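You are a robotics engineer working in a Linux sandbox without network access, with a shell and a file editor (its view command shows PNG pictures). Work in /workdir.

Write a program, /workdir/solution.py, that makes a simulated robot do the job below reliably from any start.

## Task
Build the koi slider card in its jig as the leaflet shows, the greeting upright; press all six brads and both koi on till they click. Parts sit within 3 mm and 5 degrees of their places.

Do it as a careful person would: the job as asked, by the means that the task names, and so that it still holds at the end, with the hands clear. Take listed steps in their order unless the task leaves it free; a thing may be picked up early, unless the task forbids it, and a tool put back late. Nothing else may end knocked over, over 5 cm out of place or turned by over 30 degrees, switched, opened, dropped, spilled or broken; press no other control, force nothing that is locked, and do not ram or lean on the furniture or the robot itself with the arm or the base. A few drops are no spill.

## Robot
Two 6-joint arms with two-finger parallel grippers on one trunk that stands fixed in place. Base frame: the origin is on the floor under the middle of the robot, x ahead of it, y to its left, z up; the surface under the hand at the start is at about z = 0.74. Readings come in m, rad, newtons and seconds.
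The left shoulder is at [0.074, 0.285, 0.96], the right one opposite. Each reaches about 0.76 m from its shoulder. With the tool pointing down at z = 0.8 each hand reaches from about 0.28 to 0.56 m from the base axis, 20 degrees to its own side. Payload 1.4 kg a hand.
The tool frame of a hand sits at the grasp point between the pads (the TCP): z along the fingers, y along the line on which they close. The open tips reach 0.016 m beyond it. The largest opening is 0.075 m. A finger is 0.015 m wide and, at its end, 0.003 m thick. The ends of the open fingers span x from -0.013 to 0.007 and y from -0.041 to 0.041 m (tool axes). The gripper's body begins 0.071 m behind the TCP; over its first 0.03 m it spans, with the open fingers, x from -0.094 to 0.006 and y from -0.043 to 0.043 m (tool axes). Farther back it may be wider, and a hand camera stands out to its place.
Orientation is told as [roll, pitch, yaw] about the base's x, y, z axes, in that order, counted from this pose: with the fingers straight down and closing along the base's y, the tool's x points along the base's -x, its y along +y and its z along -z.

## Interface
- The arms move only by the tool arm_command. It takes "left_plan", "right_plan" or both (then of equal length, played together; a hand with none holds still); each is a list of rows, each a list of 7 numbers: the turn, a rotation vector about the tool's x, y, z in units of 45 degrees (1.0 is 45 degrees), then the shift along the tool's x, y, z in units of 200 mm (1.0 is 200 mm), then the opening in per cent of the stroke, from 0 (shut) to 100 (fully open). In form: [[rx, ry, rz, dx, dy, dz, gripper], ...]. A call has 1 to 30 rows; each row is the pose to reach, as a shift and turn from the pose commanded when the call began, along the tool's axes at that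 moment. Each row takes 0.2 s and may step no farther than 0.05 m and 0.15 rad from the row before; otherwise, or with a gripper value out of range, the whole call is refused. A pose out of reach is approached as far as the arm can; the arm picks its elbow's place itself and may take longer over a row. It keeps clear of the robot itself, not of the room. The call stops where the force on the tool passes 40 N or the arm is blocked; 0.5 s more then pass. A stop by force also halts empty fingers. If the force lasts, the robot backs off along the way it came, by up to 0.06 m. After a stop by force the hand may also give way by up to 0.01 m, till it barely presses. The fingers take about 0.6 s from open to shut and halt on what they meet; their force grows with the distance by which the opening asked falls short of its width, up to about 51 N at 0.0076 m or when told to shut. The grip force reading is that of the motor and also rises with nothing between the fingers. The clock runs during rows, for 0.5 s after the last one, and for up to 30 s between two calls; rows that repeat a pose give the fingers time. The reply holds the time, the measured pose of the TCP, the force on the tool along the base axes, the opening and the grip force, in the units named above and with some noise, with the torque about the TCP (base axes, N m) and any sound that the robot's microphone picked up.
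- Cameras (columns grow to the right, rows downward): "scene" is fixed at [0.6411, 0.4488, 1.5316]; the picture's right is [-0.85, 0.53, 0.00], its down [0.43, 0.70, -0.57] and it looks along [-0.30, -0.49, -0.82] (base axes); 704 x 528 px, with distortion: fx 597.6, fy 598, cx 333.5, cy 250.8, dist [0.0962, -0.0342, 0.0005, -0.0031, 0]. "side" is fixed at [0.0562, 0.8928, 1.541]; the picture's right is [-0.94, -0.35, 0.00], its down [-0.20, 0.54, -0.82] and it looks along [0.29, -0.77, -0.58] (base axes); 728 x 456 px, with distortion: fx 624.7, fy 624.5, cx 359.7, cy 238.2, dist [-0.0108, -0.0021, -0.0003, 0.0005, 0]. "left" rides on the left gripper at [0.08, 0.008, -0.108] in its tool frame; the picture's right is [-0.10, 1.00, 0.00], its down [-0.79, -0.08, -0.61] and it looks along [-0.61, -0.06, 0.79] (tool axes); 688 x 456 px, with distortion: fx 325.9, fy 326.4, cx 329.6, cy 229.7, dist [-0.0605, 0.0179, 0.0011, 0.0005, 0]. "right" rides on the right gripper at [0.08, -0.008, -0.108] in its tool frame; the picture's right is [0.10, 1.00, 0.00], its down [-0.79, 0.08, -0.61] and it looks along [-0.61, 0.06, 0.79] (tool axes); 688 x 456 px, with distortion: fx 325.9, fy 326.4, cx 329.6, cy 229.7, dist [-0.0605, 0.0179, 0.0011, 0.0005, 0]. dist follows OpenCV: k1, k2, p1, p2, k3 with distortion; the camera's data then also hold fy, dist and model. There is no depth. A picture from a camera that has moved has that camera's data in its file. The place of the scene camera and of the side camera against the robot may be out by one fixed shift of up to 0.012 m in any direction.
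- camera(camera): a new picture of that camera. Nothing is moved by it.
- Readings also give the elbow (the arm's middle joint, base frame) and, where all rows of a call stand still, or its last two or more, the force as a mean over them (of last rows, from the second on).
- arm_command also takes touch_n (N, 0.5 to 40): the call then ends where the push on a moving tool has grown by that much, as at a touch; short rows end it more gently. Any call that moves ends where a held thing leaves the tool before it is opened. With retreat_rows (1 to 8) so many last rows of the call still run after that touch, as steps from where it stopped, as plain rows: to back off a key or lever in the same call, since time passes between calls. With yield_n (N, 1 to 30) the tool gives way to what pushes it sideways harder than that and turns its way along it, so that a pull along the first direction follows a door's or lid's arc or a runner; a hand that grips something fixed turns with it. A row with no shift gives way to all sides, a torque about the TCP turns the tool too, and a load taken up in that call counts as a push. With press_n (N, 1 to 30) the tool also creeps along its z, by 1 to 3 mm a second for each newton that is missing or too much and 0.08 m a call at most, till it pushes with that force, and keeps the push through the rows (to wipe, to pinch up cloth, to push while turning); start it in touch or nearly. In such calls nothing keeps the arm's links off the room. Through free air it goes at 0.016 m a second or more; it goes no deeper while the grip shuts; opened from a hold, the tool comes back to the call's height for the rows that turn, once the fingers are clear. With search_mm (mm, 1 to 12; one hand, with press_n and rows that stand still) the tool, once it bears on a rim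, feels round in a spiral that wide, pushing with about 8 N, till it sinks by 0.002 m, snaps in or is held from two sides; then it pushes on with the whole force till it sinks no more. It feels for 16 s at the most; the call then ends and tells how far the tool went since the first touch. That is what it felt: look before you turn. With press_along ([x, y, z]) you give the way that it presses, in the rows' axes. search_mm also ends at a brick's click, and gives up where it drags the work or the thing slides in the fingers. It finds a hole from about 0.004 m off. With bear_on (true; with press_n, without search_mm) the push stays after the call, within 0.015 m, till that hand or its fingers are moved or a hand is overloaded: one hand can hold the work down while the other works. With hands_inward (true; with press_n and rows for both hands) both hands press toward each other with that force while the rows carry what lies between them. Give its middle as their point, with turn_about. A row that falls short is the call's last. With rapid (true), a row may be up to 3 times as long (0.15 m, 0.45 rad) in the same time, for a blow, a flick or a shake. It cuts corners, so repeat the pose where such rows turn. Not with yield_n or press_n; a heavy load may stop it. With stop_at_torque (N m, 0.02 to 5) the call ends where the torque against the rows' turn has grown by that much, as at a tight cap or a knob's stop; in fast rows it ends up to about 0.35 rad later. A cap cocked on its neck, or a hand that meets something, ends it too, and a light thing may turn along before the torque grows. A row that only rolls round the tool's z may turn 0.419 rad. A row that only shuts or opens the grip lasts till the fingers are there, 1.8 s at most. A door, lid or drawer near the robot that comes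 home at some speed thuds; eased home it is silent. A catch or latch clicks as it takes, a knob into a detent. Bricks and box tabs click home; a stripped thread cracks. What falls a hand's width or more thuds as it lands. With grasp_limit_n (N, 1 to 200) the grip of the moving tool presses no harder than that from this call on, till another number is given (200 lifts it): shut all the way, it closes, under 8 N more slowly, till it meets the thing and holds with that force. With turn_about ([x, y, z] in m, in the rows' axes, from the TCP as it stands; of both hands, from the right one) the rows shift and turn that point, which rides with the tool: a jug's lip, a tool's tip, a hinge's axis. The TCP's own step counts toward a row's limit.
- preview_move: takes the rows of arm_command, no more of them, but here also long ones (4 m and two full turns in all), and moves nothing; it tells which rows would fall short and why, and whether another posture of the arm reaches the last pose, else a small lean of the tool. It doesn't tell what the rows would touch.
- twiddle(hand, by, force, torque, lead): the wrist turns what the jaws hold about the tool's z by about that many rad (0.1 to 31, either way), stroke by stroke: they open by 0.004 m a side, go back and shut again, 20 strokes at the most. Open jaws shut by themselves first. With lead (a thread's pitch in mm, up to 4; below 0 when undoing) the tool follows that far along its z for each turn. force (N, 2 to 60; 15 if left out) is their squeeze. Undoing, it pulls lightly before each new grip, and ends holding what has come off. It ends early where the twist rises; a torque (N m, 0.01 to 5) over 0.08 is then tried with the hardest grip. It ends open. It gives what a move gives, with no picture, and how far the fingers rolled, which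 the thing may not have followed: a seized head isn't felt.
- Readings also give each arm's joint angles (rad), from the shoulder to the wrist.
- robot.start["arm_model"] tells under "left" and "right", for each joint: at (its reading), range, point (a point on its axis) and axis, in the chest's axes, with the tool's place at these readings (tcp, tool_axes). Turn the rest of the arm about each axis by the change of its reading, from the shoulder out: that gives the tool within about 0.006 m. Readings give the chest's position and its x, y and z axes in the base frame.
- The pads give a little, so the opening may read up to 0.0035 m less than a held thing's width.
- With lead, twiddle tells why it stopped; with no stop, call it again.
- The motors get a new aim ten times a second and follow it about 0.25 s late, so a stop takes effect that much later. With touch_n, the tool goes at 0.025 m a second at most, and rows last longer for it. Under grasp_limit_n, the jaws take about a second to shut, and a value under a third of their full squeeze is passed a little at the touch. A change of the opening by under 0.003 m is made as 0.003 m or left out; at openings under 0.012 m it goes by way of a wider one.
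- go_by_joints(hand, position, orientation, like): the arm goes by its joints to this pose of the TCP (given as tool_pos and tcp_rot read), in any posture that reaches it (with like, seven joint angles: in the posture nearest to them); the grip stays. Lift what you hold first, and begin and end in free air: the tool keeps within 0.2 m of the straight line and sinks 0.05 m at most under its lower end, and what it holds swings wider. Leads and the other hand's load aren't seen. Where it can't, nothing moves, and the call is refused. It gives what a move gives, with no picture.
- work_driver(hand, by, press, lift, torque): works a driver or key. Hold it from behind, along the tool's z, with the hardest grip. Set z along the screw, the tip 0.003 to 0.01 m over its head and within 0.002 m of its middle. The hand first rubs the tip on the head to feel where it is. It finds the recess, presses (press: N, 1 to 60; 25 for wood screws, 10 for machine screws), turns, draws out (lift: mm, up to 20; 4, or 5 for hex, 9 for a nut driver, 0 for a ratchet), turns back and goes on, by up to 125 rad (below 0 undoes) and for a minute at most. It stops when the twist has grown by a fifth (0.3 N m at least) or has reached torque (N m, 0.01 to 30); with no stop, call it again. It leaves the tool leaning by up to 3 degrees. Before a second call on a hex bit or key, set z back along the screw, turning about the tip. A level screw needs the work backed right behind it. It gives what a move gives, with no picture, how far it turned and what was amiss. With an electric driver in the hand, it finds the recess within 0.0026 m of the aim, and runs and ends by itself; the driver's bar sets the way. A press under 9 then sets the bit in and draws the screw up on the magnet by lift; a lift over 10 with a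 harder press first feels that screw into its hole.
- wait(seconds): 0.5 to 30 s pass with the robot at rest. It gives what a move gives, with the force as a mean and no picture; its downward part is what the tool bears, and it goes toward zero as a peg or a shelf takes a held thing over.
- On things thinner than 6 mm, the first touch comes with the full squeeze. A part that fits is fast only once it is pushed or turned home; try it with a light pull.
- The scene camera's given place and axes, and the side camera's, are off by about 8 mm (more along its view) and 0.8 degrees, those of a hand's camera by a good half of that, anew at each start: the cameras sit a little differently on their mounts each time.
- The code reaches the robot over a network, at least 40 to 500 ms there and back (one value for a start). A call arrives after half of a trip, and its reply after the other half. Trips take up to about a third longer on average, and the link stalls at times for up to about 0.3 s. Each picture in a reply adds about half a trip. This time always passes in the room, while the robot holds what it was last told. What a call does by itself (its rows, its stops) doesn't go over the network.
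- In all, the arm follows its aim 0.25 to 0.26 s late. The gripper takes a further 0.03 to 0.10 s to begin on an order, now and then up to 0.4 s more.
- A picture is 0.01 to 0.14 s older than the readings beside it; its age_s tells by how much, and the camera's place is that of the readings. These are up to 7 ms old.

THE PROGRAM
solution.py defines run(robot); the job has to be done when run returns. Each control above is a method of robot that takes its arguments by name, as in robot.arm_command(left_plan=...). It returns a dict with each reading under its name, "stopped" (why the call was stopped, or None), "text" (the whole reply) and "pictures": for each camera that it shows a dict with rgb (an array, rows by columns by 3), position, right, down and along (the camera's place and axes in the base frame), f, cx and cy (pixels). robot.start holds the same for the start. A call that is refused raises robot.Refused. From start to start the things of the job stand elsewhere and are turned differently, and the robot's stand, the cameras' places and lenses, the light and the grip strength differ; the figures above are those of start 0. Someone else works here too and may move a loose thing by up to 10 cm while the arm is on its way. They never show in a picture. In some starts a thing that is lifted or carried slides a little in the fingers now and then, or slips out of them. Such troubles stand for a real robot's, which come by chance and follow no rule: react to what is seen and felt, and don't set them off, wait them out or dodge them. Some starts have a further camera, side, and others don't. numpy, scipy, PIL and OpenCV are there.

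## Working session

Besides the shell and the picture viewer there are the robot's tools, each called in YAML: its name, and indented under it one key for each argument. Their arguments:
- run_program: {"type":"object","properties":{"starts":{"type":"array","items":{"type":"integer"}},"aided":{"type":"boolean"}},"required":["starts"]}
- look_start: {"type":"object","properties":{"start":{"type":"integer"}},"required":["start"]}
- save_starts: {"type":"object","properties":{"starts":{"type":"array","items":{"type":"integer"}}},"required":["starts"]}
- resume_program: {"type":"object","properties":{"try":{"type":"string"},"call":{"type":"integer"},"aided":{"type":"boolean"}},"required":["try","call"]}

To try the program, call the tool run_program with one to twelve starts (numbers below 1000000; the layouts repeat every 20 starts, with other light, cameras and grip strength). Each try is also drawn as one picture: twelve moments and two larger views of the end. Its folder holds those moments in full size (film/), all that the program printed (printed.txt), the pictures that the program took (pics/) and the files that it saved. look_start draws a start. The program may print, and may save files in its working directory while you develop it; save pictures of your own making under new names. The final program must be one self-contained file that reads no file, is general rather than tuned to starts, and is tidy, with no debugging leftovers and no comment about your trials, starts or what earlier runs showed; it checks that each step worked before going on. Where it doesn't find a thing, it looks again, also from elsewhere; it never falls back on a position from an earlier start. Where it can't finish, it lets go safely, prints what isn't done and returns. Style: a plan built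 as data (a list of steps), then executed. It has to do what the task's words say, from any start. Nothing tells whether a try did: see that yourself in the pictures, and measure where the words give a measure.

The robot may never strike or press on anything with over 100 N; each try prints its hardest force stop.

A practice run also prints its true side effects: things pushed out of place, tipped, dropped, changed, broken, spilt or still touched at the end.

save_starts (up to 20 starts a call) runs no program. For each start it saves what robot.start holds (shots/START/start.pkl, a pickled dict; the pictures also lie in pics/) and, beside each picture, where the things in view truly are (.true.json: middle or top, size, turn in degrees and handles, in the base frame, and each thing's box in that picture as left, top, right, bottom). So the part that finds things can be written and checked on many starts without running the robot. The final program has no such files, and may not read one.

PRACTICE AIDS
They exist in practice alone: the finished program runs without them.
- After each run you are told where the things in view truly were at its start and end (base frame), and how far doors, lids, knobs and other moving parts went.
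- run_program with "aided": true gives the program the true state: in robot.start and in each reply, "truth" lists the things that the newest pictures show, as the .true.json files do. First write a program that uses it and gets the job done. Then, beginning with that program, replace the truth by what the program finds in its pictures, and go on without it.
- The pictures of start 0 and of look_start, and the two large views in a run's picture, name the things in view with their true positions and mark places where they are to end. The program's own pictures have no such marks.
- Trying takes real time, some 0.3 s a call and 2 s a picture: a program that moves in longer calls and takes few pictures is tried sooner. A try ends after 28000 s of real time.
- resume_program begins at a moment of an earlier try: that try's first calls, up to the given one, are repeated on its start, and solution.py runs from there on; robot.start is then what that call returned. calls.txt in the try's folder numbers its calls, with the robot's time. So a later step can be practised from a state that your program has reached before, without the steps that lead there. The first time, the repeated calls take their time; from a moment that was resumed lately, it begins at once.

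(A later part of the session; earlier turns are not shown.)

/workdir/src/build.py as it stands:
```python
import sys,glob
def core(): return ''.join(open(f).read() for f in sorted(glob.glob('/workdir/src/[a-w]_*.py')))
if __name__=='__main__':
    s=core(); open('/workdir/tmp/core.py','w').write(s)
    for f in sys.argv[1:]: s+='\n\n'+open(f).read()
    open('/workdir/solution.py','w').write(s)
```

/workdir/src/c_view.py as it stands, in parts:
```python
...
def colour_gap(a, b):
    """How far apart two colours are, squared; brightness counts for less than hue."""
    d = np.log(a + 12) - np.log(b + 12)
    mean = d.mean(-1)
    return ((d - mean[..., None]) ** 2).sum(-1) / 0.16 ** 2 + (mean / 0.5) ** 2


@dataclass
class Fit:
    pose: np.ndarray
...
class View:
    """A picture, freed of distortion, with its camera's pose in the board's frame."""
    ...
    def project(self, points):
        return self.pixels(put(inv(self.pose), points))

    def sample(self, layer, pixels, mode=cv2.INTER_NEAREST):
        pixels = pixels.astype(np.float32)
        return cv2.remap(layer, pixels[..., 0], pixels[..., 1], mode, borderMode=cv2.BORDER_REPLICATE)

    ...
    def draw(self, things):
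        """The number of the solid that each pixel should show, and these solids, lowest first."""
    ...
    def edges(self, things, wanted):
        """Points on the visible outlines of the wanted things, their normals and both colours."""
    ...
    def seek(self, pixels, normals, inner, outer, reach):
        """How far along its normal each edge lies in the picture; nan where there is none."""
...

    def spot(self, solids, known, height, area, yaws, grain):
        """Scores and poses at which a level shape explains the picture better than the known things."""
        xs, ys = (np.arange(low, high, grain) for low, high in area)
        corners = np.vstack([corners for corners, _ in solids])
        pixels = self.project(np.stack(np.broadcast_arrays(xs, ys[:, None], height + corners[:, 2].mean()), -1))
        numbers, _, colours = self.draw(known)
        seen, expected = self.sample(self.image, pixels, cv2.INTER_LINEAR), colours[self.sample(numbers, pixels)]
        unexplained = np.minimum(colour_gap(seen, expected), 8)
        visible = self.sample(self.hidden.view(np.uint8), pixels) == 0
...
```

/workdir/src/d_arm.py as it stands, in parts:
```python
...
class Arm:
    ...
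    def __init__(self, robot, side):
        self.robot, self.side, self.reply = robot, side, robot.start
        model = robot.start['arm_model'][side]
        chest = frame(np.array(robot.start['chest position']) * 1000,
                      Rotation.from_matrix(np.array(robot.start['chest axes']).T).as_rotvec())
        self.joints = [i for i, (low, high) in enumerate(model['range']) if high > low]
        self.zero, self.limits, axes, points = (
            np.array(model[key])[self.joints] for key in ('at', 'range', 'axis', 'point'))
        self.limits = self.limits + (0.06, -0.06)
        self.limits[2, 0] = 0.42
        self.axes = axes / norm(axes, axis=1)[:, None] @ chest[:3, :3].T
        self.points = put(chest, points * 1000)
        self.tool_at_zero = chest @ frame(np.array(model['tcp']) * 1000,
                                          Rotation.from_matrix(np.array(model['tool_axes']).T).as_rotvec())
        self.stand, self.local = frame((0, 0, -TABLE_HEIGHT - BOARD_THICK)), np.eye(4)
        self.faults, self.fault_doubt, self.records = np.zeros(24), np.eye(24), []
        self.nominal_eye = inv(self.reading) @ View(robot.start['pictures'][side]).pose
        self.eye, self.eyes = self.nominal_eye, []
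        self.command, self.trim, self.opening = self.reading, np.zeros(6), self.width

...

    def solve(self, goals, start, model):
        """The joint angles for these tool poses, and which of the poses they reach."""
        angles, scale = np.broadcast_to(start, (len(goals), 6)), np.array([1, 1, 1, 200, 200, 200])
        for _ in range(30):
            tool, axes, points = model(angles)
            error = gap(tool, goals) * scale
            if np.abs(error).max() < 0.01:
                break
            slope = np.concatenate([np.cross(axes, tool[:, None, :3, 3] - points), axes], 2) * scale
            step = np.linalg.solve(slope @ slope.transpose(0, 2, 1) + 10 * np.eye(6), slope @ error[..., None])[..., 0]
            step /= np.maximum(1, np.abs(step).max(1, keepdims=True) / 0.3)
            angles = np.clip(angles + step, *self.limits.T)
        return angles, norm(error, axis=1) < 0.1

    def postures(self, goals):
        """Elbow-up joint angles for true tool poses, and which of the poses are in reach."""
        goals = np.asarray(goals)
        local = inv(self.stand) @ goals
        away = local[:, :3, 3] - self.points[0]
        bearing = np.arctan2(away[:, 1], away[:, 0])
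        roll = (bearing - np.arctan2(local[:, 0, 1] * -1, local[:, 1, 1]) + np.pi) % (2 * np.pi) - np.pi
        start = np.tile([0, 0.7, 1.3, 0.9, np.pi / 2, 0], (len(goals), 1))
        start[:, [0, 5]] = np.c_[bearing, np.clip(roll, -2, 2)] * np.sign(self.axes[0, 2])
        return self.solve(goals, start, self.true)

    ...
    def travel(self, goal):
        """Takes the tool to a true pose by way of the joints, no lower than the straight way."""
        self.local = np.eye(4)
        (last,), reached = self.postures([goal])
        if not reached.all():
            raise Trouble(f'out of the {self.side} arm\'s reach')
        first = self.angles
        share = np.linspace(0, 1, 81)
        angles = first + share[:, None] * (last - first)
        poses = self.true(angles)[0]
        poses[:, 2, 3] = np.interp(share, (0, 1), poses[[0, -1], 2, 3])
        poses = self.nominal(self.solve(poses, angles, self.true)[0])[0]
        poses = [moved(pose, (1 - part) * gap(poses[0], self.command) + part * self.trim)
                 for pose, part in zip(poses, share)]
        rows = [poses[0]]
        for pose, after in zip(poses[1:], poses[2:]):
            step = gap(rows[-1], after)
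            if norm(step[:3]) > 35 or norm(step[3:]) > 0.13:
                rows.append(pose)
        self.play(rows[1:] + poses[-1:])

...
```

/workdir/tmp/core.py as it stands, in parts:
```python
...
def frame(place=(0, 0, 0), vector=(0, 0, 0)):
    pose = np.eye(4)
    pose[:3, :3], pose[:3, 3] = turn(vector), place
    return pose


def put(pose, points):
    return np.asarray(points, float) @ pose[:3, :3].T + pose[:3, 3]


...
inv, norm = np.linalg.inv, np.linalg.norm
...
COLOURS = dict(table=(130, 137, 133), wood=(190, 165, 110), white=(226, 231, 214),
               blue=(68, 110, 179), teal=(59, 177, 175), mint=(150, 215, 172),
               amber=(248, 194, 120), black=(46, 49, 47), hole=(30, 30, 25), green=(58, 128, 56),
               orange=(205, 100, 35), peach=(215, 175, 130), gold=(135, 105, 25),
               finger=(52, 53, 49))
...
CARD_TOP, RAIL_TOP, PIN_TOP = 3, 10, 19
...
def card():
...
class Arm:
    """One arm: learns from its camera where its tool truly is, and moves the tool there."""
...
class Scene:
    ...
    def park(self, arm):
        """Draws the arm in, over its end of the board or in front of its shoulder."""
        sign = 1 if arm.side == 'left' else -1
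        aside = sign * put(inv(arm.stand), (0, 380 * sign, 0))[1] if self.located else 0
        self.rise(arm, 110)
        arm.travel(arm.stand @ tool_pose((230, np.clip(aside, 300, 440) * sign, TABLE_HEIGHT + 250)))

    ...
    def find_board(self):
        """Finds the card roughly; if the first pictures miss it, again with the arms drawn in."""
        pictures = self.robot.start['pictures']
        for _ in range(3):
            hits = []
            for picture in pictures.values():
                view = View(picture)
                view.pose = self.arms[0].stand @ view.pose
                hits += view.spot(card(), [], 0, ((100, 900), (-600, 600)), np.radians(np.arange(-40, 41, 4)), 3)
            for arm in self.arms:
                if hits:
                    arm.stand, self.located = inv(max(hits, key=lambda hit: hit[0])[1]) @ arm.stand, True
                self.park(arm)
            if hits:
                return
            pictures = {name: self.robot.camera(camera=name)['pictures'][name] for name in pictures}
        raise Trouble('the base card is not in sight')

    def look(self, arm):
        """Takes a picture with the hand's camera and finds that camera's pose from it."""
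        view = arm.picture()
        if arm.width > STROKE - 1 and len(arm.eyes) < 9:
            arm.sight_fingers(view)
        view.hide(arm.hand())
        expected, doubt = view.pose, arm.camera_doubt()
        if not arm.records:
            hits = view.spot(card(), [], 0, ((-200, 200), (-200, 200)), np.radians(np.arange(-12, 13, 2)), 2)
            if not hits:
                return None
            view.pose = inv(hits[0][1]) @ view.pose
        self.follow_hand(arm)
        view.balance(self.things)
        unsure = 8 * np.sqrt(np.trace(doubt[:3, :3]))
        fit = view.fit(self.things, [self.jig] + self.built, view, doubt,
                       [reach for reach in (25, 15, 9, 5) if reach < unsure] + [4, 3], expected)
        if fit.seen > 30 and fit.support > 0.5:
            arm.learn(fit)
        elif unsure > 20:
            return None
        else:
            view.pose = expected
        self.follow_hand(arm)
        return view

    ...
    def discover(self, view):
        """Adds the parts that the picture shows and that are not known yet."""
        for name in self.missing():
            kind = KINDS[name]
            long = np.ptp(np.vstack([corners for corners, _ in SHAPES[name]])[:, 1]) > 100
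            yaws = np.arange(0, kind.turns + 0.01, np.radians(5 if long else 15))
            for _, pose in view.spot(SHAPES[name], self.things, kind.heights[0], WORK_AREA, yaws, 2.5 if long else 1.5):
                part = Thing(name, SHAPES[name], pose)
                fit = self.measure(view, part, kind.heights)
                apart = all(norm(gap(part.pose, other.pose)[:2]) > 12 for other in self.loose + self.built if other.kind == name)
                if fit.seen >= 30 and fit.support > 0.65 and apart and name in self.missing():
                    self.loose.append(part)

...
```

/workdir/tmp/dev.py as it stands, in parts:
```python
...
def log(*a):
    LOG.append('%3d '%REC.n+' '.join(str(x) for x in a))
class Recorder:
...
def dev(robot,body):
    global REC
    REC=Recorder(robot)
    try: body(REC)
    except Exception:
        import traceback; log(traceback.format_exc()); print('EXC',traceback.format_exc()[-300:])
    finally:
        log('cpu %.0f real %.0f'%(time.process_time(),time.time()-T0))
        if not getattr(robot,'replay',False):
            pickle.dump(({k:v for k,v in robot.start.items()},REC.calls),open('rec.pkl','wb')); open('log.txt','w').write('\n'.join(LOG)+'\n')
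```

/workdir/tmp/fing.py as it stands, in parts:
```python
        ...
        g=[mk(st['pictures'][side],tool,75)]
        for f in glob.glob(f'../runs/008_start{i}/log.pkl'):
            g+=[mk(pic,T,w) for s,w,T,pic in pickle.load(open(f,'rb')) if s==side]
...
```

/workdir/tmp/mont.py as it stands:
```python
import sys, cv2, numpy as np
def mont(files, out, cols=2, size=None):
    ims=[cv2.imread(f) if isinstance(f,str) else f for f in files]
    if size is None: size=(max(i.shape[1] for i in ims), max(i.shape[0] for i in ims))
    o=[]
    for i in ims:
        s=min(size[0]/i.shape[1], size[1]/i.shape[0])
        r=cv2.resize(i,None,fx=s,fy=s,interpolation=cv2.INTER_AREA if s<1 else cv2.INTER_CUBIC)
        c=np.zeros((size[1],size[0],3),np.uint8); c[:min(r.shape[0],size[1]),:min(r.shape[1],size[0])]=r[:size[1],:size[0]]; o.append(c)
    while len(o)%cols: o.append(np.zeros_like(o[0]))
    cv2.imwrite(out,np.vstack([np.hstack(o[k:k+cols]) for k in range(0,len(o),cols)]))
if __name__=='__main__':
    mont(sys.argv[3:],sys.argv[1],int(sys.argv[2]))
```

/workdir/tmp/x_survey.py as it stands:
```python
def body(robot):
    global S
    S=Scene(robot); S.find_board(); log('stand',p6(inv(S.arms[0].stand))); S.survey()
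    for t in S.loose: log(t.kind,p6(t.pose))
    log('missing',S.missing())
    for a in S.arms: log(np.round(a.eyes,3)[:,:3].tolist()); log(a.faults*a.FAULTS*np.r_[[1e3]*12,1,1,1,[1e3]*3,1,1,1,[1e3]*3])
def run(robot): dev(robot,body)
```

```bash
cd /workdir/src; python3 - <<'E'
def sub(f,a,b):
    s=open(f).read(); assert a in s,(f,a); open(f,'w').write(s.replace(a,b))
s=open('c_view.py').read()
a=s.index("    def spot(")
s=s[:a]+'''    def plan_view(self, area, height, grain):
        """A grid on a level plane: its x and y, its pixels, their colours and which are in sight."""
        xs, ys = (np.arange(low, high, grain) for low, high in area)
        pixels = self.project(np.stack(np.broadcast_arrays(xs, ys[:, None], height), -1))
        return (xs, ys, pixels, self.sample(self.image, pixels, cv2.INTER_LINEAR),
                self.sample(self.hidden.view(np.uint8), pixels) == 0)

    def find_card(self, area, yaws):
        """How well and where the bare card matches best, whatever the light."""
        def hues(colours):
            logs = np.log(np.float32(colours) + 12)
            return logs - 0.7 * logs.mean(-1, keepdims=True)
        xs, ys, _, seen, visible = self.plan_view(area, CARD_TOP, 3)
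        seen[~visible] = np.median(seen[visible], 0) if visible.any() else 0
        names, half, hits = ['white', 'mint', 'teal', 'blue', 'amber'], 42, []
        palette = hues([COLOURS[name] for name in ['wood'] + names])
        for yaw in yaws:
            score = cv2.matchTemplate(hues(seen), palette[stencil(card(), names, yaw, 3, half)], cv2.TM_CCOEFF_NORMED)
            _, best, _, (i, j) = cv2.minMaxLoc(score * visible[half:-half, half:-half])
            hits.append((best, frame((xs[i + half], ys[j + half], 0), (0, 0, yaw))))
        return max(hits, key=lambda hit: hit[0])

    def spot(self, solids, known, height, area, yaws, grain):
        """Poses at which a level shape explains the picture better than the known things, best first."""
        corners = np.vstack([corners for corners, _ in solids])
        xs, ys, pixels, seen, visible = self.plan_view(area, height + corners[:, 2].mean(), grain)
        numbers, _, colours = self.draw(known)
        expected = colours[self.sample(numbers, pixels)]
        unexplained = np.minimum(colour_gap(seen, expected), 8)
        names = list(dict.fromkeys(colour for _, colour in solids if colour != 'hole'))
        evidence = []
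        for colour in np.float32([COLOURS[name] for name in names]):
            gain = unexplained - np.minimum(colour_gap(seen, colour), 8)
            evidence.append(np.clip(gain / np.clip(colour_gap(expected, colour), 1.5, 5), -1, 1) * visible)
        half, scores = int((norm(corners[:, :2], axis=1).max() + 8) / grain), []
        for yaw in yaws:
            shape = stencil(solids, names, yaw, grain, half)
            inner, outer = (cv2.dilate(shape, np.ones((2 * int(mm / grain) + 1,) * 2)) > 0 for mm in (3, 7))
            around = np.float32(outer & ~inner)
            score = -cv2.filter2D(evidence[0].clip(0), -1, around / around.sum())
            for number, layer in enumerate(evidence, 1):
                score += cv2.filter2D(layer, -1, np.float32(shape == number) / np.count_nonzero(shape))
            scores.append(score)
        best, which = np.max(scores, 0), np.argmax(scores, 0)
        peaks = np.argwhere((best == cv2.dilate(best, np.ones((int(14 / grain),) * 2))) & (best > 0.25))
        return [frame((xs[i], ys[j], height), (0, 0, yaws[which[j, i]]))
                for j, i in sorted(peaks, key=lambda peak: -best[tuple(peak)])[:10]]

'''
s=s.replace('''@dataclass
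class Fit:''','''def stencil(solids, names, yaw, grain, half):
    """A turned shape from above: each cell holds the number of its colour among the names."""
    cells = np.zeros((2 * half + 1,) * 2, np.uint8)
    for corners, colour in sorted(solids, key=lambda solid: solid[0][:, 2].max()):
        if colour in names:
            flat = (put(frame(vector=(0, 0, yaw)), corners)[:, :2] / grain + half) * 16
            cv2.fillConvexPoly(cells, cv2.convexHull(flat.astype(np.int32)), names.index(colour) + 1, shift=4)
    return cells


@dataclass
class Fit:''')
open('c_view.py','w').write(s)
sub('e_scene.py','''                hits += view.spot(card(), [], 0, ((100, 900), (-600, 600)), np.radians(np.arange(-40, 41, 4)), 3)
            for arm in self.arms:
                if hits:
                    arm.stand, self.located = inv(max(hits, key=lambda hit: hit[0])[1]) @ arm.stand, True
                self.park(arm)
            if hits:
''','''                hits.append(view.find_card(((50, 950), (-650, 650)), np.radians(np.arange(-40, 41, 4))))
            score, pose = max(hits, key=lambda hit: hit[0])
            self.located = score > 0.6
            for arm in self.arms:
                if self.located:
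                    arm.stand = inv(pose) @ arm.stand
                self.park(arm)
            if self.located:
''')
sub('e_scene.py','''            hits = view.spot(card(), [], 0, ((-200, 200), (-200, 200)), np.radians(np.arange(-12, 13, 2)), 2)
            if not hits:
                return None
            view.pose = inv(hits[0][1]) @ view.pose
''','''            score, pose = view.find_card(((-220, 220), (-220, 220)), np.radians(np.arange(-12, 13, 2)))
            if score < 0.45:
                return None
            view.pose = inv(pose) @ view.pose
''')
sub('e_scene.py',"for _, pose in view.spot(","for pose in view.spot(")
E
python3 build.py ../tmp/dev.py ../tmp/x_survey.py; cd ../tmp; cat > t1.py <<'E'
import pickle
from core import *
for i in range(20):
    st=pickle.load(open(f'shots/{i}/start.pkl','rb'))
    o=[]
    for c in('scene','side','left','right'):
        v=View(st['pictures'][c]); v.pose=frame((0,0,-749))@v.pose
        s,p=v.find_card(((50,950),(-650,650)),np.radians(np.arange(-40,41,4)))
        o.append((round(float(s),2),p[:2,3].round().astype(int).tolist(),round(np.degrees(np.arctan2(p[1,0],p[0,0])))))
    print(i,o)
E
time python3 t1.py
```

```text
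0 [(0.87, [488, -77], 0), (0.85, [491, -62], 0), (0.54, [485, -74], 4), (0.61, [473, -74], 4)]
1 [(0.85, [500, 79], 0), (0.84, [497, 109], 0), (0.72, [512, 88], 4), (0.44, [479, 79], 0)]
2 [(0.82, [386, -53], 0), (0.49, [386, -59], 0), (0.75, [371, -47], 0), (0.82, [374, -47], 0)]
3 [(0.86, [575, -59], 0), (0.85, [596, -62], 0), (0.69, [584, -74], 0), (0.44, [611, -77], -4)]
4 [(0.87, [527, 4], 0), (0.48, [560, -8], 0), (0.56, [542, -20], 0), (0.7, [584, -11], -8)]
5 [(0.88, [485, -2], 0), (0.88, [500, 1], 0), (0.57, [476, -11], 0), (0.52, [482, -32], -4)]
6 [(0.85, [590, 103], 0), (0.87, [581, 106], 0), (0.51, [539, 79], -4), (0.42, [599, 91], 0)]
7 [(0.84, [491, 1], 0), (0.84, [485, 10], 0), (0.65, [500, -29], 0), (0.53, [473, -41], -4)]
8 [(0.8, [533, -5], 0), (0.88, [536, 7], 0), (0.54, [500, 34], 0), (0.52, [527, 13], 8)]
9 [(0.87, [542, 115], 0), (0.85, [539, 121], 0), (0.82, [551, 115], 0), (0.38, [455, 373], 0)]
10 [(0.86, [527, 100], 0), (0.85, [545, 94], 0), (0.72, [527, 85], 0), (0.53, [566, 160], 0)]
11 [(0.92, [518, -68], 0), (0.86, [533, -71], 0), (0.46, [512, -56], -4), (0.65, [497, -50], 4)]
12 [(0.86, [473, 52], 0), (0.86, [497, 43], 0), (0.69, [497, 64], 4), (0.63, [470, 43], 4)]
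13 [(0.83, [503, 130], 0), (0.87, [497, 145], 0), (0.67, [479, 145], -4), (0.35, [437, 397], -12)]
14 [(0.52, [428, -44], 0), (0.86, [428, -68], 0), (0.61, [425, -50], -4), (0.69, [428, -68], 0)]
15 [(0.88, [425, -62], 0), (0.7, [419, -59], 0), (0.67, [437, -77], 0), (0.8, [455, -56], 0)]
16 [(0.86, [533, 49], 0), (0.87, [542, 43], 0), (0.77, [542, 34], 0), (0.56, [491, 43], 4)]
17 [(0.86, [488, 148], 0), (0.67, [494, 145], 0), (0.69, [500, 157], 4), (0.41, [500, 166], 0)]
18 [(0.84, [443, -50], 0), (0.86, [437, -44], 0), (0.71, [443, -77], 0), (0.7, [422, -53], 0)]
19 [(0.87, [476, 100], 0), (0.87, [479, 94], 0), (0.65, [476, 88], -4), (0.62, [500, 118], 0)]
real	0m25.557s
user	0m26.061s
sys	0m0.180s
```

run_program:
  starts: [9,6]

```text
start 9: the program ran to its end; ended at 65 s after 30 calls; force stops 0; side effects: none; picture: runs/010_start9/film.png
truly, at the start (base frame, m): black spacer strip middle [0.609, -0.1, 0.761], turned -90.0 degrees; black spacer strip middle [0.561, -0.1, 0.761], turned -90.0 degrees; black spacer strip middle [0.513, -0.1, 0.761], turned -90.0 degrees; mint green inked band middle [0.522, 0.39, 0.76], turned -90.0 degrees; teal inked band middle [0.447, 0.39, 0.76], turned -90.0 degrees; blue inked band middle [0.597, 0.39, 0.76], turned -90.0 degrees; greeting banner middle [0.377, 0.39, 0.76], turned -90.0 degrees; lily pad middle [0.377, -0.045, 0.76], turned -90.0 degrees; white slider middle [0.437, 0.223, 0.755], turned 17.0 degrees; lily pad middle [0.377, -0.145, 0.76], turned -90.0 degrees; white slider middle [0.42, 0.105, 0.755], turned -90.0 degrees; orange koi middle [0.447, -0.042, 0.761], turned -90.0 degrees; orange koi middle [0.447, -0.142, 0.761], turned -90.0 degrees; gold brad middle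 [0.318, 0.266, 0.749], turned 120.0 degrees; gold brad middle [0.379, 0.175, 0.754], turned 165.0 degrees; gold brad middle [0.33, -0.071, 0.754], turned -134.0 degrees
truly, at the end (base frame, m): black spacer strip middle [0.609, -0.1, 0.761], turned -90.0 degrees; black spacer strip middle [0.561, -0.1, 0.761], turned -90.0 degrees; black spacer strip middle [0.513, -0.1, 0.761], turned -90.0 degrees; mint green inked band middle [0.522, 0.39, 0.76], turned -90.0 degrees; teal inked band middle [0.447, 0.39, 0.76], turned -90.0 degrees; blue inked band middle [0.597, 0.39, 0.76], turned -90.0 degrees; greeting banner middle [0.377, 0.39, 0.76], turned -90.0 degrees; lily pad middle [0.377, -0.045, 0.76], turned -90.0 degrees; white slider middle [0.437, 0.223, 0.755], turned 17.0 degrees; lily pad middle [0.377, -0.145, 0.76], turned -90.0 degrees; white slider middle [0.42, 0.105, 0.755], turned -90.0 degrees; orange koi middle [0.447, -0.042, 0.761], turned -90.0 degrees; orange koi middle [0.447, -0.142, 0.761], turned -90.0 degrees; gold brad middle [0.318, 0.266, 0.749], turned 120.0 degrees; gold brad middle [0.379, 0.175, 0.754], turned 165.0 degrees; gold brad middle [0.48, 0.008, 0.754], turned 59.0 degrees
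EXC                                                         ~~~~~~~~^^
  File "solution.py", line 790, in survey
    arm.travel(goal)
    ~~~~~~~~~~^^^^^^
  File "solution.py", line 594, in travel
    raise Trouble(f'out of the {self.side} arm\'s reach')
<run_path>.Trouble: out of the right arm's reach

start 6: the program ran to its end; ended at 41 s after 17 calls; force stops 0; side effects: none; picture: runs/010_start6/film.png
truly, at the start (base frame, m): black spacer strip middle [0.659, -0.15, 0.761], turned -90.0 degrees; black spacer strip middle [0.611, -0.15, 0.761], turned -90.0 degrees; black spacer strip middle [0.563, -0.15, 0.761], turned -90.0 degrees; mint green inked band middle [0.572, 0.34, 0.76], turned -90.0 degrees; teal inked band middle [0.497, 0.34, 0.76], turned -90.0 degrees; blue inked band middle [0.647, 0.34, 0.76], turned -90.0 degrees; greeting banner middle [0.427, 0.34, 0.76], turned -90.0 degrees; lily pad middle [0.427, -0.095, 0.76], turned -90.0 degrees; white slider middle [0.474, 0.218, 0.755], turned 61.0 degrees; lily pad middle [0.427, -0.195, 0.76], turned -90.0 degrees; white slider middle [0.47, 0.055, 0.755], turned -90.0 degrees; orange koi middle [0.497, -0.092, 0.761], turned -90.0 degrees; orange koi middle [0.497, -0.192, 0.761], turned -90.0 degrees; gold brad middle [0.659, 0.217, 0.754], turned -29.0 degrees; gold brad middle [0.365, 0.376, 0.745], turned 147.0 degrees; gold brad middle [0.36, -0.004, 0.745], turned 1.0 degrees
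truly, at the end (base frame, m): black spacer strip middle [0.659, -0.15, 0.761], turned -90.0 degrees; black spacer strip middle [0.611, -0.15, 0.761], turned -90.0 degrees; black spacer strip middle [0.563, -0.15, 0.761], turned -90.0 degrees; mint green inked band middle [0.572, 0.34, 0.76], turned -90.0 degrees; teal inked band middle [0.497, 0.34, 0.76], turned -90.0 degrees; blue inked band middle [0.647, 0.34, 0.76], turned -90.0 degrees; greeting banner middle [0.427, 0.34, 0.76], turned -90.0 degrees; lily pad middle [0.427, -0.095, 0.76], turned -90.0 degrees; white slider middle [0.474, 0.218, 0.755], turned 61.0 degrees; lily pad middle [0.427, -0.195, 0.76], turned -90.0 degrees; white slider middle [0.47, 0.055, 0.755], turned -90.0 degrees; orange koi middle [0.497, -0.092, 0.761], turned -90.0 degrees; orange koi middle [0.497, -0.192, 0.761], turned -90.0 degrees; gold brad middle [0.659, 0.217, 0.754], turned -29.0 degrees; gold brad middle [0.365, 0.376, 0.745], turned 147.0 degrees; gold brad middle [0.36, -0.004, 0.745], turned 1.0 degrees
EXC                                                          ~~~~~~~~^^
  File "solution.py", line 790, in survey
    arm.travel(goal)
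    ~~~~~~~~~~^^^^^^
  File "solution.py", line 594, in travel
    raise Trouble(f'out of the {self.side} arm\'s reach')
<run_path>.Trouble: out of the left arm's reach
```

```bash
cd /workdir/runs; cat 010_start9/log.txt 010_start6/log.txt; ls 010_start9/pics | sed -n '9,12p'
```

```text
006_left.json
006_left.png
009_left.json
009_left.pngcat: 010_start9/log.txt: No such file or directory
cat: 010_start6/log.txt: No such file or directory
```

```bash
cd /workdir; ls -la runs/010_start9 .; tail -5 runs/010_start9/printed.txt
```

```text
.:
total 72
drwxr-xr-x  8 agent agent  4096 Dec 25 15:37 .
drwxr-xr-x 22 root  root   4096 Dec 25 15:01 ..
drwxr-xr-x  2 agent agent  4096 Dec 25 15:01 pics
drwxr-xr-x 16 agent agent  4096 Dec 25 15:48 runs
drwxr-xr-x 22 agent agent  4096 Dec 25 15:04 shots
-rw-r--r--  1 agent agent 40542 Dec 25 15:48 solution.py
drwxr-xr-x  2 agent agent  4096 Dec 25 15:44 src
drwxr-xr-x  3 agent agent  4096 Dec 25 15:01 start0
drwxr-xr-x  2 agent agent  4096 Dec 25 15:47 tmp

runs/010_start9:
total 1392
drwxr-xr-x  4 agent agent    4096 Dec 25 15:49 .
drwxr-xr-x 16 agent agent    4096 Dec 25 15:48 ..
-rw-r--r--  1 agent agent     588 Jan  1  1970 calls.txt
drwxr-xr-x  2 agent agent    4096 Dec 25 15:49 film
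-rw-r--r--  1 agent agent 1356809 Jan  1  1970 film.png
drwxr-xr-x  2 agent agent    4096 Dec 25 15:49 pics
-rw-r--r--  1 agent agent     305 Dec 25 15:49 printed.txt
-rw-r--r--  1 agent agent   40542 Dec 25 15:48 solution.py
    ~~~~~~~~~~^^^^^^
  File "solution.py", line 594, in travel
    raise Trouble(f'out of the {self.side} arm\'s reach')
<run_path>.Trouble: out of the right arm's reach
```

```bash
cd /workdir/src; cat > sub.py <<'E'
def sub(f,a,b,n=1):
    f=f if f.startswith('/') else '/workdir/src/'+f
    s=open(f).read(); assert s.count(a)>=1,('MISSING',f,a); assert n!=1 or s.count(a)==1,('MANY',f,a); open(f,'w').write(s.replace(a,b))
def between(f,a,b,new):
    f=f if f.startswith('/') else '/workdir/src/'+f
    s=open(f).read(); i=s.index(a); j=s.index(b,i) if b else len(s); open(f,'w').write(s[:i]+new+s[j:])
E
sed -i "s#glob.glob('/workdir/src/\[a-w\]_\*.py')#glob.glob('/workdir/src/[a-r]_*.py')#" build.py
python3 - <<'E'
from sub import *
sub('../tmp/dev.py',"getattr(robot,'replay',False)","type(robot).__name__=='Replay'")
sub('d_arm.py',"def solve(self, goals, start, model):","def solve(self, goals, start, model, margin=0.0):")
sub('d_arm.py',"angles = np.clip(angles + step, *self.limits.T)","angles = np.clip(angles + step, *(self.limits + (margin, -margin)).T)")
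sub('d_arm.py',"def postures(self, goals):","def postures(self, goals, margin=0.06):")
sub('d_arm.py',"return self.solve(goals, start, self.true)","return self.solve(goals, start, self.true, margin)")
sub('d_arm.py',"self.postures([goal])","self.postures([goal], 0)")
sub('d_arm.py',"""(0.06, -0.06)
        self.limits[2, 0] = 0.42""","""(0.03, -0.03)
        self.limits[2, 0] = 0.38""")
E
cat > ../tmp/replay.py <<'E'
import pickle,cv2,sys,runpy
class End(BaseException): pass
class Replay:
    class Refused(Exception): pass
    def __init__(s,d,stop=None):
        s.d=d; s.start,s.calls=pickle.load(open(d+'/rec.pkl','rb')); s.i=0; s.stop=stop or len(s.calls)
    def __getattr__(s,name):
        def f(**kw):
            if s.i>=s.stop: raise End
            n,k,rep=s.calls[s.i]; s.i+=1
            if n!=name or set(k)-{'grasp_limit_n'}!=set(kw)-{'grasp_limit_n'}: print('diverged at',s.i,n,name); raise End
            rep=dict(rep)
            if 'pictures' in rep: rep['pictures']={c:dict(v,rgb=cv2.imread(f'{s.d}/pics/{s.i:03d}_{c}.png')[...,::-1].copy()) for c,v in rep['pictures'].items()}
            return rep
        return f
def replay(d,stop=None,patch=None):
    g={'__name__':'sol'}; import types; m=types.ModuleType('sol'); sys.modules['sol']=m; exec(compile(open('/workdir/solution.py').read(),'solution.py','exec'),m.__dict__)
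    if patch: patch(m)
    try: m.run(Replay(d,stop))
    except End: pass
    return m
if __name__=='__main__':
    m=replay(sys.argv[1],int(sys.argv[2]) if len(sys.argv)>2 else None); print('\n'.join(m.LOG))
E
python3 build.py ../tmp/dev.py ../tmp/x_survey.py
```

```text
(no output)
```

run_program:
  starts: [9,6]

```text
start 9: the program ran to its end; ended at 104 s after 46 calls; force stops 0; side effects: none; picture: runs/011_start9/film.png
truly, at the start (base frame, m): black spacer strip middle [0.609, -0.1, 0.761], turned -90.0 degrees; black spacer strip middle [0.561, -0.1, 0.761], turned -90.0 degrees; black spacer strip middle [0.513, -0.1, 0.761], turned -90.0 degrees; mint green inked band middle [0.522, 0.39, 0.76], turned -90.0 degrees; teal inked band middle [0.447, 0.39, 0.76], turned -90.0 degrees; blue inked band middle [0.597, 0.39, 0.76], turned -90.0 degrees; greeting banner middle [0.377, 0.39, 0.76], turned -90.0 degrees; lily pad middle [0.377, -0.045, 0.76], turned -90.0 degrees; white slider middle [0.437, 0.223, 0.755], turned 17.0 degrees; lily pad middle [0.377, -0.145, 0.76], turned -90.0 degrees; white slider middle [0.42, 0.105, 0.755], turned -90.0 degrees; orange koi middle [0.447, -0.042, 0.761], turned -90.0 degrees; orange koi middle [0.447, -0.142, 0.761], turned -90.0 degrees; gold brad middle [0.318, 0.266, 0.749], turned 120.0 degrees; gold brad middle [0.379, 0.175, 0.754], turned 165.0 degrees; gold brad middle [0.33, -0.071, 0.754], turned -134.0 degrees
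truly, at the end (base frame, m): black spacer strip middle [0.609, -0.1, 0.761], turned -90.0 degrees; black spacer strip middle [0.561, -0.1, 0.761], turned -90.0 degrees; black spacer strip middle [0.513, -0.1, 0.761], turned -90.0 degrees; mint green inked band middle [0.522, 0.39, 0.76], turned -90.0 degrees; teal inked band middle [0.447, 0.39, 0.76], turned -90.0 degrees; blue inked band middle [0.597, 0.39, 0.76], turned -90.0 degrees; greeting banner middle [0.377, 0.39, 0.76], turned -90.0 degrees; lily pad middle [0.377, -0.045, 0.76], turned -90.0 degrees; white slider middle [0.437, 0.223, 0.755], turned 17.0 degrees; lily pad middle [0.377, -0.145, 0.76], turned -90.0 degrees; white slider middle [0.42, 0.105, 0.755], turned -90.0 degrees; orange koi middle [0.447, -0.042, 0.761], turned -90.0 degrees; orange koi middle [0.447, -0.142, 0.761], turned -90.0 degrees; gold brad middle [0.318, 0.266, 0.749], turned 120.0 degrees; gold brad middle [0.379, 0.175, 0.754], turned 165.0 degrees; gold brad middle [0.33, -0.071, 0.754], turned -134.0 degrees

start 6: the program ran to its end; ended at 105 s after 46 calls; force stops 0; side effects: none; picture: runs/011_start6/film.png
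truly, at the start (base frame, m): black spacer strip middle [0.659, -0.15, 0.761], turned -90.0 degrees; black spacer strip middle [0.611, -0.15, 0.761], turned -90.0 degrees; black spacer strip middle [0.563, -0.15, 0.761], turned -90.0 degrees; mint green inked band middle [0.572, 0.34, 0.76], turned -90.0 degrees; teal inked band middle [0.497, 0.34, 0.76], turned -90.0 degrees; blue inked band middle [0.647, 0.34, 0.76], turned -90.0 degrees; greeting banner middle [0.427, 0.34, 0.76], turned -90.0 degrees; lily pad middle [0.427, -0.095, 0.76], turned -90.0 degrees; white slider middle [0.474, 0.218, 0.755], turned 61.0 degrees; lily pad middle [0.427, -0.195, 0.76], turned -90.0 degrees; white slider middle [0.47, 0.055, 0.755], turned -90.0 degrees; orange koi middle [0.497, -0.092, 0.761], turned -90.0 degrees; orange koi middle [0.497, -0.192, 0.761], turned -90.0 degrees; gold brad middle [0.659, 0.217, 0.754], turned -29.0 degrees; gold brad middle [0.365, 0.376, 0.745], turned 147.0 degrees; gold brad middle [0.36, -0.004, 0.745], turned 1.0 degrees
truly, at the end (base frame, m): black spacer strip middle [0.659, -0.15, 0.761], turned -90.0 degrees; black spacer strip middle [0.611, -0.15, 0.761], turned -90.0 degrees; black spacer strip middle [0.563, -0.15, 0.761], turned -90.0 degrees; mint green inked band middle [0.572, 0.34, 0.76], turned -90.0 degrees; teal inked band middle [0.497, 0.34, 0.76], turned -90.0 degrees; blue inked band middle [0.647, 0.34, 0.76], turned -90.0 degrees; greeting banner middle [0.427, 0.34, 0.76], turned -90.0 degrees; lily pad middle [0.427, -0.095, 0.76], turned -90.0 degrees; white slider middle [0.474, 0.218, 0.755], turned 61.0 degrees; lily pad middle [0.427, -0.195, 0.76], turned -90.0 degrees; white slider middle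 [0.47, 0.055, 0.755], turned -90.0 degrees; orange koi middle [0.497, -0.092, 0.761], turned -90.0 degrees; orange koi middle [0.497, -0.192, 0.761], turned -90.0 degrees; gold brad middle [0.659, 0.217, 0.754], turned -29.0 degrees; gold brad middle [0.365, 0.376, 0.745], turned 147.0 degrees; gold brad middle [0.36, -0.004, 0.745], turned 1.0 degrees
```

```bash
cd /workdir/runs; cat 011_start9/log.txt 011_start6/log.txt
```

```text
  2 stand [542.0, 115.0, 749.0, 0.0, 0.0, 0.0]
  5 cam left seen 695 sup 0.71 model err [6.0, -19.4, -5.6, -24.8, 22.1, 33.1] local err [6.0, -19.4, -5.6]
  7 cam left seen 694 sup 0.64 model err [6.6, -10.9, -15.2, -27.7, -2.5, -6.9] local err [6.6, -10.9, -15.2]
 15 cam left seen 407 sup 0.81 model err [-8.5, -3.6, -4.7, 41.4, 27.7, 17.2] local err [-8.5, -3.6, -4.7]
 17 cam left seen 518 sup 0.54 model err [-3.0, -2.0, 1.3, 1.6, 0.9, 2.7] local err [-3.0, -2.0, 1.3]
 28 cam right seen 628 sup 0.79 model err [6.0, -25.9, -1.0, 7.2, -39.2, 44.6] local err [6.0, -25.9, -1.0]
 30 cam right seen 703 sup 0.79 model err [-1.8, -0.4, 1.0, -6.4, 1.4, 2.6] local err [-1.8, -0.4, 1.0]
 32 cam right seen 444 sup 0.82 model err [-1.3, 0.5, -1.2, 2.5, -2.3, 1.7] local err [-1.3, 0.5, -1.2]
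 34 cam right seen 111 sup 0.96 model err [-2.0, -1.5, 1.5, 1.3, -5.6, -1.1] local err [-2.0, -1.5, 1.5]
 36 cam right seen 59 sup 0.98 model err [2.0, 0.6, 1.6, 5.1, -9.9, -1.0] local err [2.0, 0.6, 1.6]
 38 cam right seen 61 sup 0.90 model err [-2.0, -0.3, 1.2, 0.2, -1.4, 0.5] local err [-2.0, -0.3, 1.2]
 40 cam right seen 140 sup 0.98 model err [-0.1, -0.1, -0.5, -0.9, 2.2, -2.0] local err [-0.1, -0.1, -0.5]
 42 cam right seen 595 sup 0.76 model err [-2.3, -1.3, -0.3, -0.7, -5.9, 1.9] local err [-2.3, -1.3, -0.3]
 44 cam right seen 221 sup 0.89 model err [0.6, -0.4, 0.0, -0.3, -1.4, -2.9] local err [0.6, -0.4, 0.0]
 46 cam right seen 269 sup 0.79 model err [-1.4, 0.0, 0.0, -0.6, 3.9, 4.0] local err [-1.4, 0.0, 0.0]
 46 mint band [-7.5, 236.9, -0.1, -0.0, -0.0, 0.2]
 46 teal band [-82.2, 242.8, -0.1, -0.0, 0.0, -0.3]
 46 blue band [68.3, 237.5, 0.0, -0.0, -0.0, 0.6]
 46 brad [-154.2, 38.2, -0.0, -0.0, -0.0, 8.3]
 46 slider [-116.9, -39.5, -0.0, 0.0, -0.0, 3.7]
 46 brad [-223.2, 48.5, -9.0, 0.0, -0.0, -5.8]
 46 slider [-98.5, 78.7, -0.0, 0.0, -0.0, -0.1]
 46 brad [-216.9, 121.6, -9.0, 0.0, -0.0, 2.2]
 46 strip [23.0, -266.1, 10.1, 0.0, 0.0, -0.7]
 46 brad [-62.3, -153.7, 0.0, -0.0, 0.0, -6.0]
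 46 strip [-23.5, -244.6, 10.0, 0.0, -0.0, 0.1]
 46 strip [72.1, -244.9, 10.0, -0.0, 0.0, 0.1]
 46 lily pad [-159.2, -189.9, 10.0, 0.0, 0.0, -3.5]
 46 lily pad [-159.0, -289.6, 10.0, 0.0, 0.0, 0.9]
 46 brad [98.6, -135.7, -0.0, -0.0, 0.0, 6.3]
 46 brad [-56.1, -136.6, 0.0, -0.0, -0.0, -0.0]
 46 missing ['banner', 'koi']
 46 [[-7.754, 3.371, 9.987], [-7.754, 3.308, 9.934], [-7.71, 3.426, 10.082], [-7.634, 3.314, 10.077], [-7.642, 3.256, 10.1], [-7.667, 3.318, 10.181], [-7.781, 3.351, 10.094], [-7.692, 3.211, 9.933], [-7.689, 3.344, 10.12]]
 46 [ 14.44 -45.78  44.08  22.21 -21.81  69.7    0.    -2.82  10.77 -18.05   1.11  -0.72  31.06 -21.16 -11.   -11.07  -0.85 -26.5   -0.98   1.06   1.64   5.19 -29.05  -8.91]
 46 [[-0.613, -2.504, 1.477], [-0.69, -2.522, 1.57], [-0.634, -2.528, 1.485], [-0.628, -2.587, 1.48], [-0.689, -2.49, 1.459], [-0.666, -2.53, 1.432], [-0.627, -2.495, 1.499], [-0.626, -2.504, 1.54], [-0.637, -2.534, 1.548]]
 46 [ -9.95  -6.27   4.02 -37.42   0.73 -38.37   0.     1.3    0.35  11.09   4.14  -0.43  -3.7  -22.7    6.33  -2.45 -20.7   12.28  -1.55   0.2   -0.4    1.76   2.32  -4.48]
 46 cpu 37 real 82
  2 stand [581.0, 106.0, 749.0, 0.0, 0.0, 0.0]
  5 cam left seen 621 sup 0.71 model err [-3.2, 18.1, -11.4, -31.1, -28.6, 68.4] local err [-3.2, 18.1, -11.4]
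  7 cam left seen 707 sup 0.68 model err [6.5, -7.9, -6.5, -17.8, -0.7, -5.1] local err [6.5, -7.9, -6.5]
  9 cam left seen 322 sup 0.66 model err [-5.3, 0.5, 4.0, -0.1, 15.9, 8.9] local err [-5.3, 0.5, 4.0]
 17 cam left seen 399 sup 0.64 model err [-6.5, -7.2, 1.2, -1.9, 14.0, 2.9] local err [-6.5, -7.2, 1.2]
 23 cam left seen 238 sup 0.81 model err [-2.6, -3.5, -4.2, -8.1, 9.1, -5.4] local err [-2.6, -3.5, -4.2]
 28 cam right seen 446 sup 0.79 model err [-6.4, 11.4, 0.8, 25.2, 2.0, 17.6] local err [-6.4, 11.4, 0.8]
 30 cam right seen 705 sup 0.74 model err [-1.3, -0.4, -0.0, -2.5, 1.3, 8.8] local err [-1.3, -0.4, -0.0]
 32 cam right seen 393 sup 0.77 model err [-1.9, 2.1, -2.5, 6.2, 6.7, 0.6] local err [-1.9, 2.1, -2.5]
 34 cam right seen 112 sup 0.94 model err [-0.3, -2.5, -0.8, 4.2, 5.4, -1.0] local err [-0.3, -2.5, -0.8]
 36 cam right seen 86 sup 1.00 model err [0.2, 0.6, -1.1, 2.5, 4.4, -2.2] local err [0.2, 0.6, -1.1]
 38 cam right seen 236 sup 0.82 model err [-0.2, -0.2, 1.8, 3.6, -1.8, 0.9] local err [-0.2, -0.2, 1.8]
 40 cam right seen 123 sup 0.89 model err [2.6, -0.8, -2.6, -6.1, 2.6, -2.9] local err [2.6, -0.8, -2.6]
 42 cam right seen 616 sup 0.75 model err [-0.0, -2.4, 0.7, 0.8, -5.5, -1.3] local err [-0.0, -2.4, 0.7]
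 44 cam right seen 208 sup 0.87 model err [-2.5, -0.7, -2.5, -5.3, 5.5, 2.1] local err [-2.5, -0.7, -2.5]
 46 cam right seen 166 sup 0.81 model err [-1.2, -0.6, -0.0, -0.7, 1.8, -0.2] local err [-1.2, -0.6, -0.0]
 46 mint band [-8.7, 236.4, -0.1, -0.0, 0.0, 0.3]
 46 blue band [67.5, 237.4, 0.0, -0.0, -0.0, 0.7]
 46 brad [71.2, 117.5, -0.0, 0.0, -0.0, 8.9]
 46 brad [-125.5, 51.5, -0.0, 0.0, -0.0, -3.6]
 46 teal band [-89.4, 243.7, 0.0, 0.0, -0.0, 1.1]
 46 slider [-117.7, -37.0, -0.0, 0.0, 0.0, 9.5]
 46 slider [-111.6, 123.4, -0.0, 0.0, -0.0, 1.9]
 46 brad [112.2, -141.4, -9.0, -0.0, -0.0, 1.8]
 46 brad [-224.0, -83.1, -0.0, -0.0, -0.0, 15.9]
 46 banner [-159.5, 246.0, 0.0, -0.0, -0.0, 0.5]
 46 brad [-221.5, 274.3, -9.0, 0.0, 0.0, 10.7]
 46 strip [-23.7, -244.5, 10.0, 0.0, -0.0, 0.1]
 46 strip [24.3, -244.9, 10.0, -0.0, -0.0, 0.1]
 46 strip [72.3, -244.9, 10.0, -0.0, 0.0, 0.1]
 46 lily pad [-159.5, -189.8, 10.0, -0.0, 0.0, -2.1]
 46 lily pad [-159.4, -289.2, 10.0, -0.0, 0.0, 1.4]
 46 brad [-139.2, -114.0, -9.0, -0.0, -0.0, 1.0]
 46 missing ['koi']
 46 [[3.013, 5.098, -1.985], [3.039, 5.106, -1.99], [2.995, 5.086, -2.025], [3.047, 5.125, -2.014], [3.041, 5.089, -1.964], [3.088, 5.097, -2.229], [3.021, 5.149, -1.988], [2.963, 5.073, -2.046], [3.036, 5.113, -2.044]]
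 46 [ -9.09  55.64  47.43  16.49 -14.27  65.46   0.    -8.44  -1.94 -21.69   3.1   -0.03  10.24  12.7   -9.26 -15.26 -32.87  -9.77  -2.74  -1.6    1.84   7.91 -18.88  -5.51]
 46 [[-4.722, -2.742, 7.589], [-4.797, -2.705, 7.782], [-4.736, -2.775, 7.653], [-4.745, -2.831, 7.685], [-4.751, -2.776, 7.746], [-4.797, -2.993, 7.69], [-4.727, -2.828, 7.801], [-4.751, -2.78, 7.721], [-4.746, -2.82, 7.774]]
 46 [  0.   -20.19  36.35  -9.53 -37.48 -20.71   0.     1.67  -2.41   8.5    1.53  -0.07   3.4    5.87   4.01  -5.29 -18.84  -5.08  -0.51   0.66  -2.63   1.42  -4.2   -3.03]
 46 cpu 31 real 75
```

```bash
cd /workdir/tmp; cat > ov.py <<'E'
from replay import *
import numpy as np
from mont import mont
def overlay(m,v,things,wanted=None,scale=1,crop=None):
    im=v.image.clip(0,255).astype(np.uint8)[...,::-1].copy(); im[v.hidden]=im[v.hidden]*0.6+np.array([50,0,0])
    im=cv2.resize(im,None,fx=scale,fy=scale,interpolation=cv2.INTER_CUBIC)
    pts,nr,ci,co=v.edges(things,things if wanted is None else wanted)
    if len(pts):
        px=v.project(pts); o=v.seek(px,nr,ci,co,3)
        for p,e in zip(px,o):
            x,y=((p+0.5)*scale-0.5).round().astype(int); c=(0,255,0) if abs(e)<1.2 else (0,0,255); im[max(y,0):y+1+(scale>1),max(x,0):x+1+(scale>1)]=c
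    if crop is not None:
        c=((v.project(crop[0])+0.5)*scale).astype(int); r=int(crop[1]*scale); im=cv2.copyMakeBorder(im,r,r,r,r,0); c=np.clip(c,0,np.array(im.shape[1::-1])-2*r); im=im[c[1]:c[1]+2*r,c[0]:c[0]+2*r]
    return im
def grab(d,calls,scale=1,crop=None,stop=None):
    """overlay of each look as it stands when the next call is made"""
    out={}
    def patch(m):
        op=m.Arm.picture; state={}
        def pic(self):
            v=op(self); state['v']=v; state['n']=m.REC.n; return v
        m.Arm.picture=pic
        og=m.Recorder.__getattr__
        def ga(s,name):
            if state.get('n') in calls and state['n'] not in out:
                v=state['v']; im=overlay(m,v,m.S.things,None,scale,crop(m) if crop else None); cv2.putText(im,str(state['n']),(5,20),0,0.7,(0,255,255),2); out[state['n']]=im
            return og(s,name)
        m.Recorder.__getattr__=ga
    m=replay(d,stop or max(calls)+1,patch); return m,[out[c] for c in calls if c in out]
if __name__=='__main__':
    m,ims=grab('../runs/'+sys.argv[1],eval(sys.argv[2])); mont(ims,'m1.png',2)
E
python3 ov.py 011_start6 [5,7,9,17]
```

```text
EXC es' in rep: rep['pictures']={c:dict(v,rgb=cv2.imread(f'{s.d}/pics/{s.i:03d}_{c}.png')[...,::-1].copy()) for c,v in rep['pictures'].items()}
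                                                        ~~~~~~~~~~~~~~~~~~~~~~~~~~~~~~~~~~~~~~~~~~~^^^^^^^^^^
TypeError: 'NoneType' object is not subscriptable
[ WARN:0@1.508] global loadsave.cpp:275 findDecoder imread_('../runs/011_start6/pics/005_left.png'): can't open/read file: check file path/integrity
Traceback (most recent call last):
  File "/workdir/tmp/ov.py", line 31, in <module>
    m,ims=grab('../runs/'+sys.argv[1],eval(sys.argv[2])); mont(ims,'m1.png',2)
                                                          ~~~~^^^^^^^^^^^^^^^^
  File "/workdir/tmp/mont.py", line 4, in mont
    if size is None: size=(max(i.shape[1] for i in ims), max(i.shape[0] for i in ims))
                           ~~~^^^^^^^^^^^^^^^^^^^^^^^^^
ValueError: max() iterable argument is empty
```

View /workdir/tmp/m1.png

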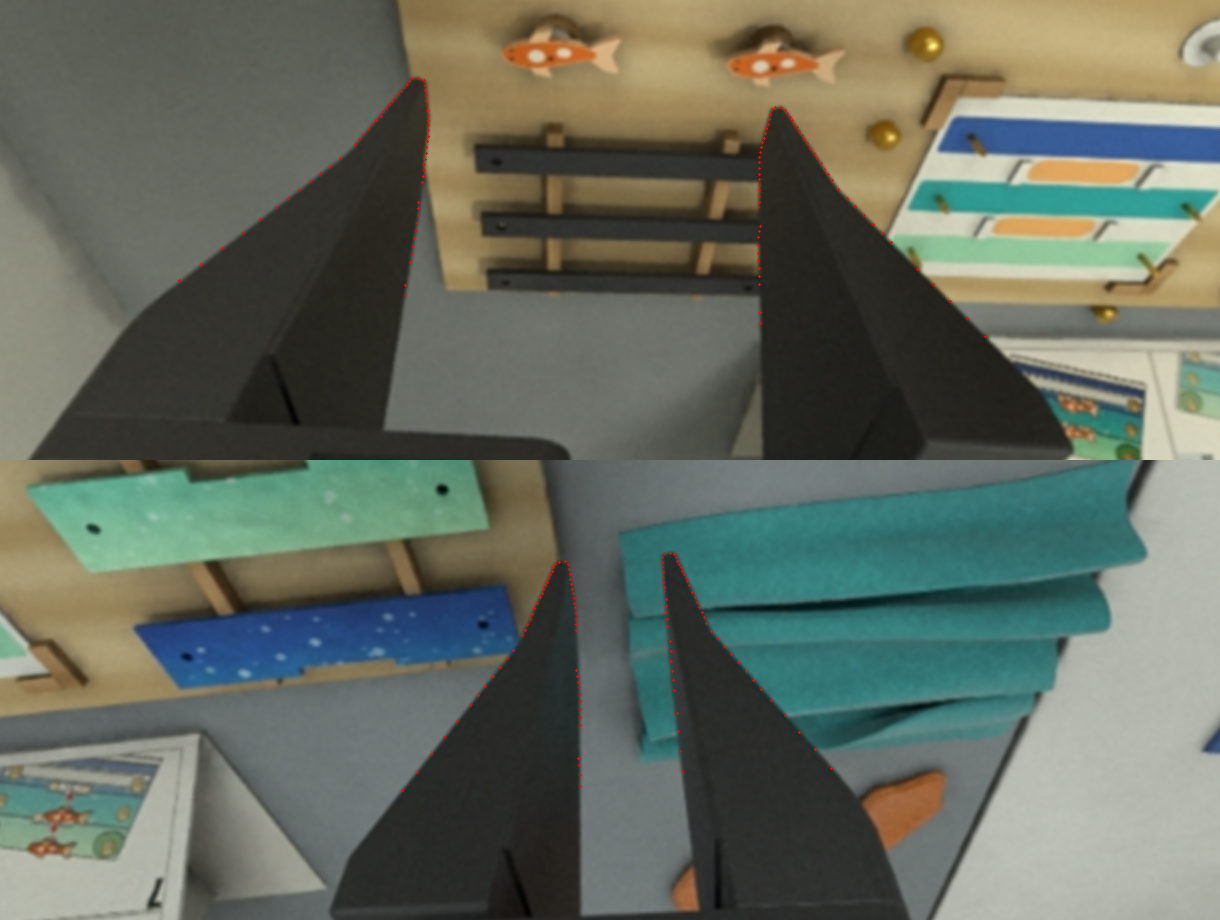

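```bash
cd /workdir/tmp; rm m1.png; ls ../runs/011_start6/pics/*.png | wc -l; ls ../runs/011_start6/pics/*.png | xargs -n1 basename | tr '\n' ' '; grep -c camera ../runs/011_start6/calls.txt; head -12 ../runs/011_start6/calls.txt | tr '\n' ';'
```

```text
24
000_left.png 000_right.png 000_scene.png 000_side.png 006_left.png 009_left.png 012_left.png 015_left.png 017_left.png 020_left.png 023_left.png 026_left.png 028_left.png 031_left.png 037_right.png 040_right.png 042_right.png 045_right.png 047_right.png 050_right.png 053_right.png 055_right.png 058_right.png 060_right.png 20
1 2.6 s arm_command;2 5.1 s arm_command;3 6.2 s arm_command;4 9.4 s arm_command;5 9.8 s camera;6 12.0 s arm_command;7 12.4 s camera;8 18.9 s arm_command;9 19.4 s camera;10 26.2 s arm_command;11 26.6 s camera;12 28.8 s arm_command;
```

```bash
cd /workdir/tmp; python3 - <<'E'
import sys; sys.path.insert(0,'../src')
from sub import *
sub('/workdir/tmp/replay.py',"s.i=0; s.stop","s.i=0; s.files=sorted((f for f in glob.glob(d+'/pics/*.png') if '/000_' not in f),key=lambda f:int(f.split('/')[-1].split('_')[0])); s.stop")
sub('/workdir/tmp/replay.py',"cv2.imread(f'{s.d}/pics/{s.i:03d}_{c}.png')","cv2.imread(s.files.pop(0))")
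sub('/workdir/tmp/replay.py',"import pickle,","import glob,pickle,")
E
python3 ov.py 011_start6 [5,7,9,17]
```

```text
(no output)
```

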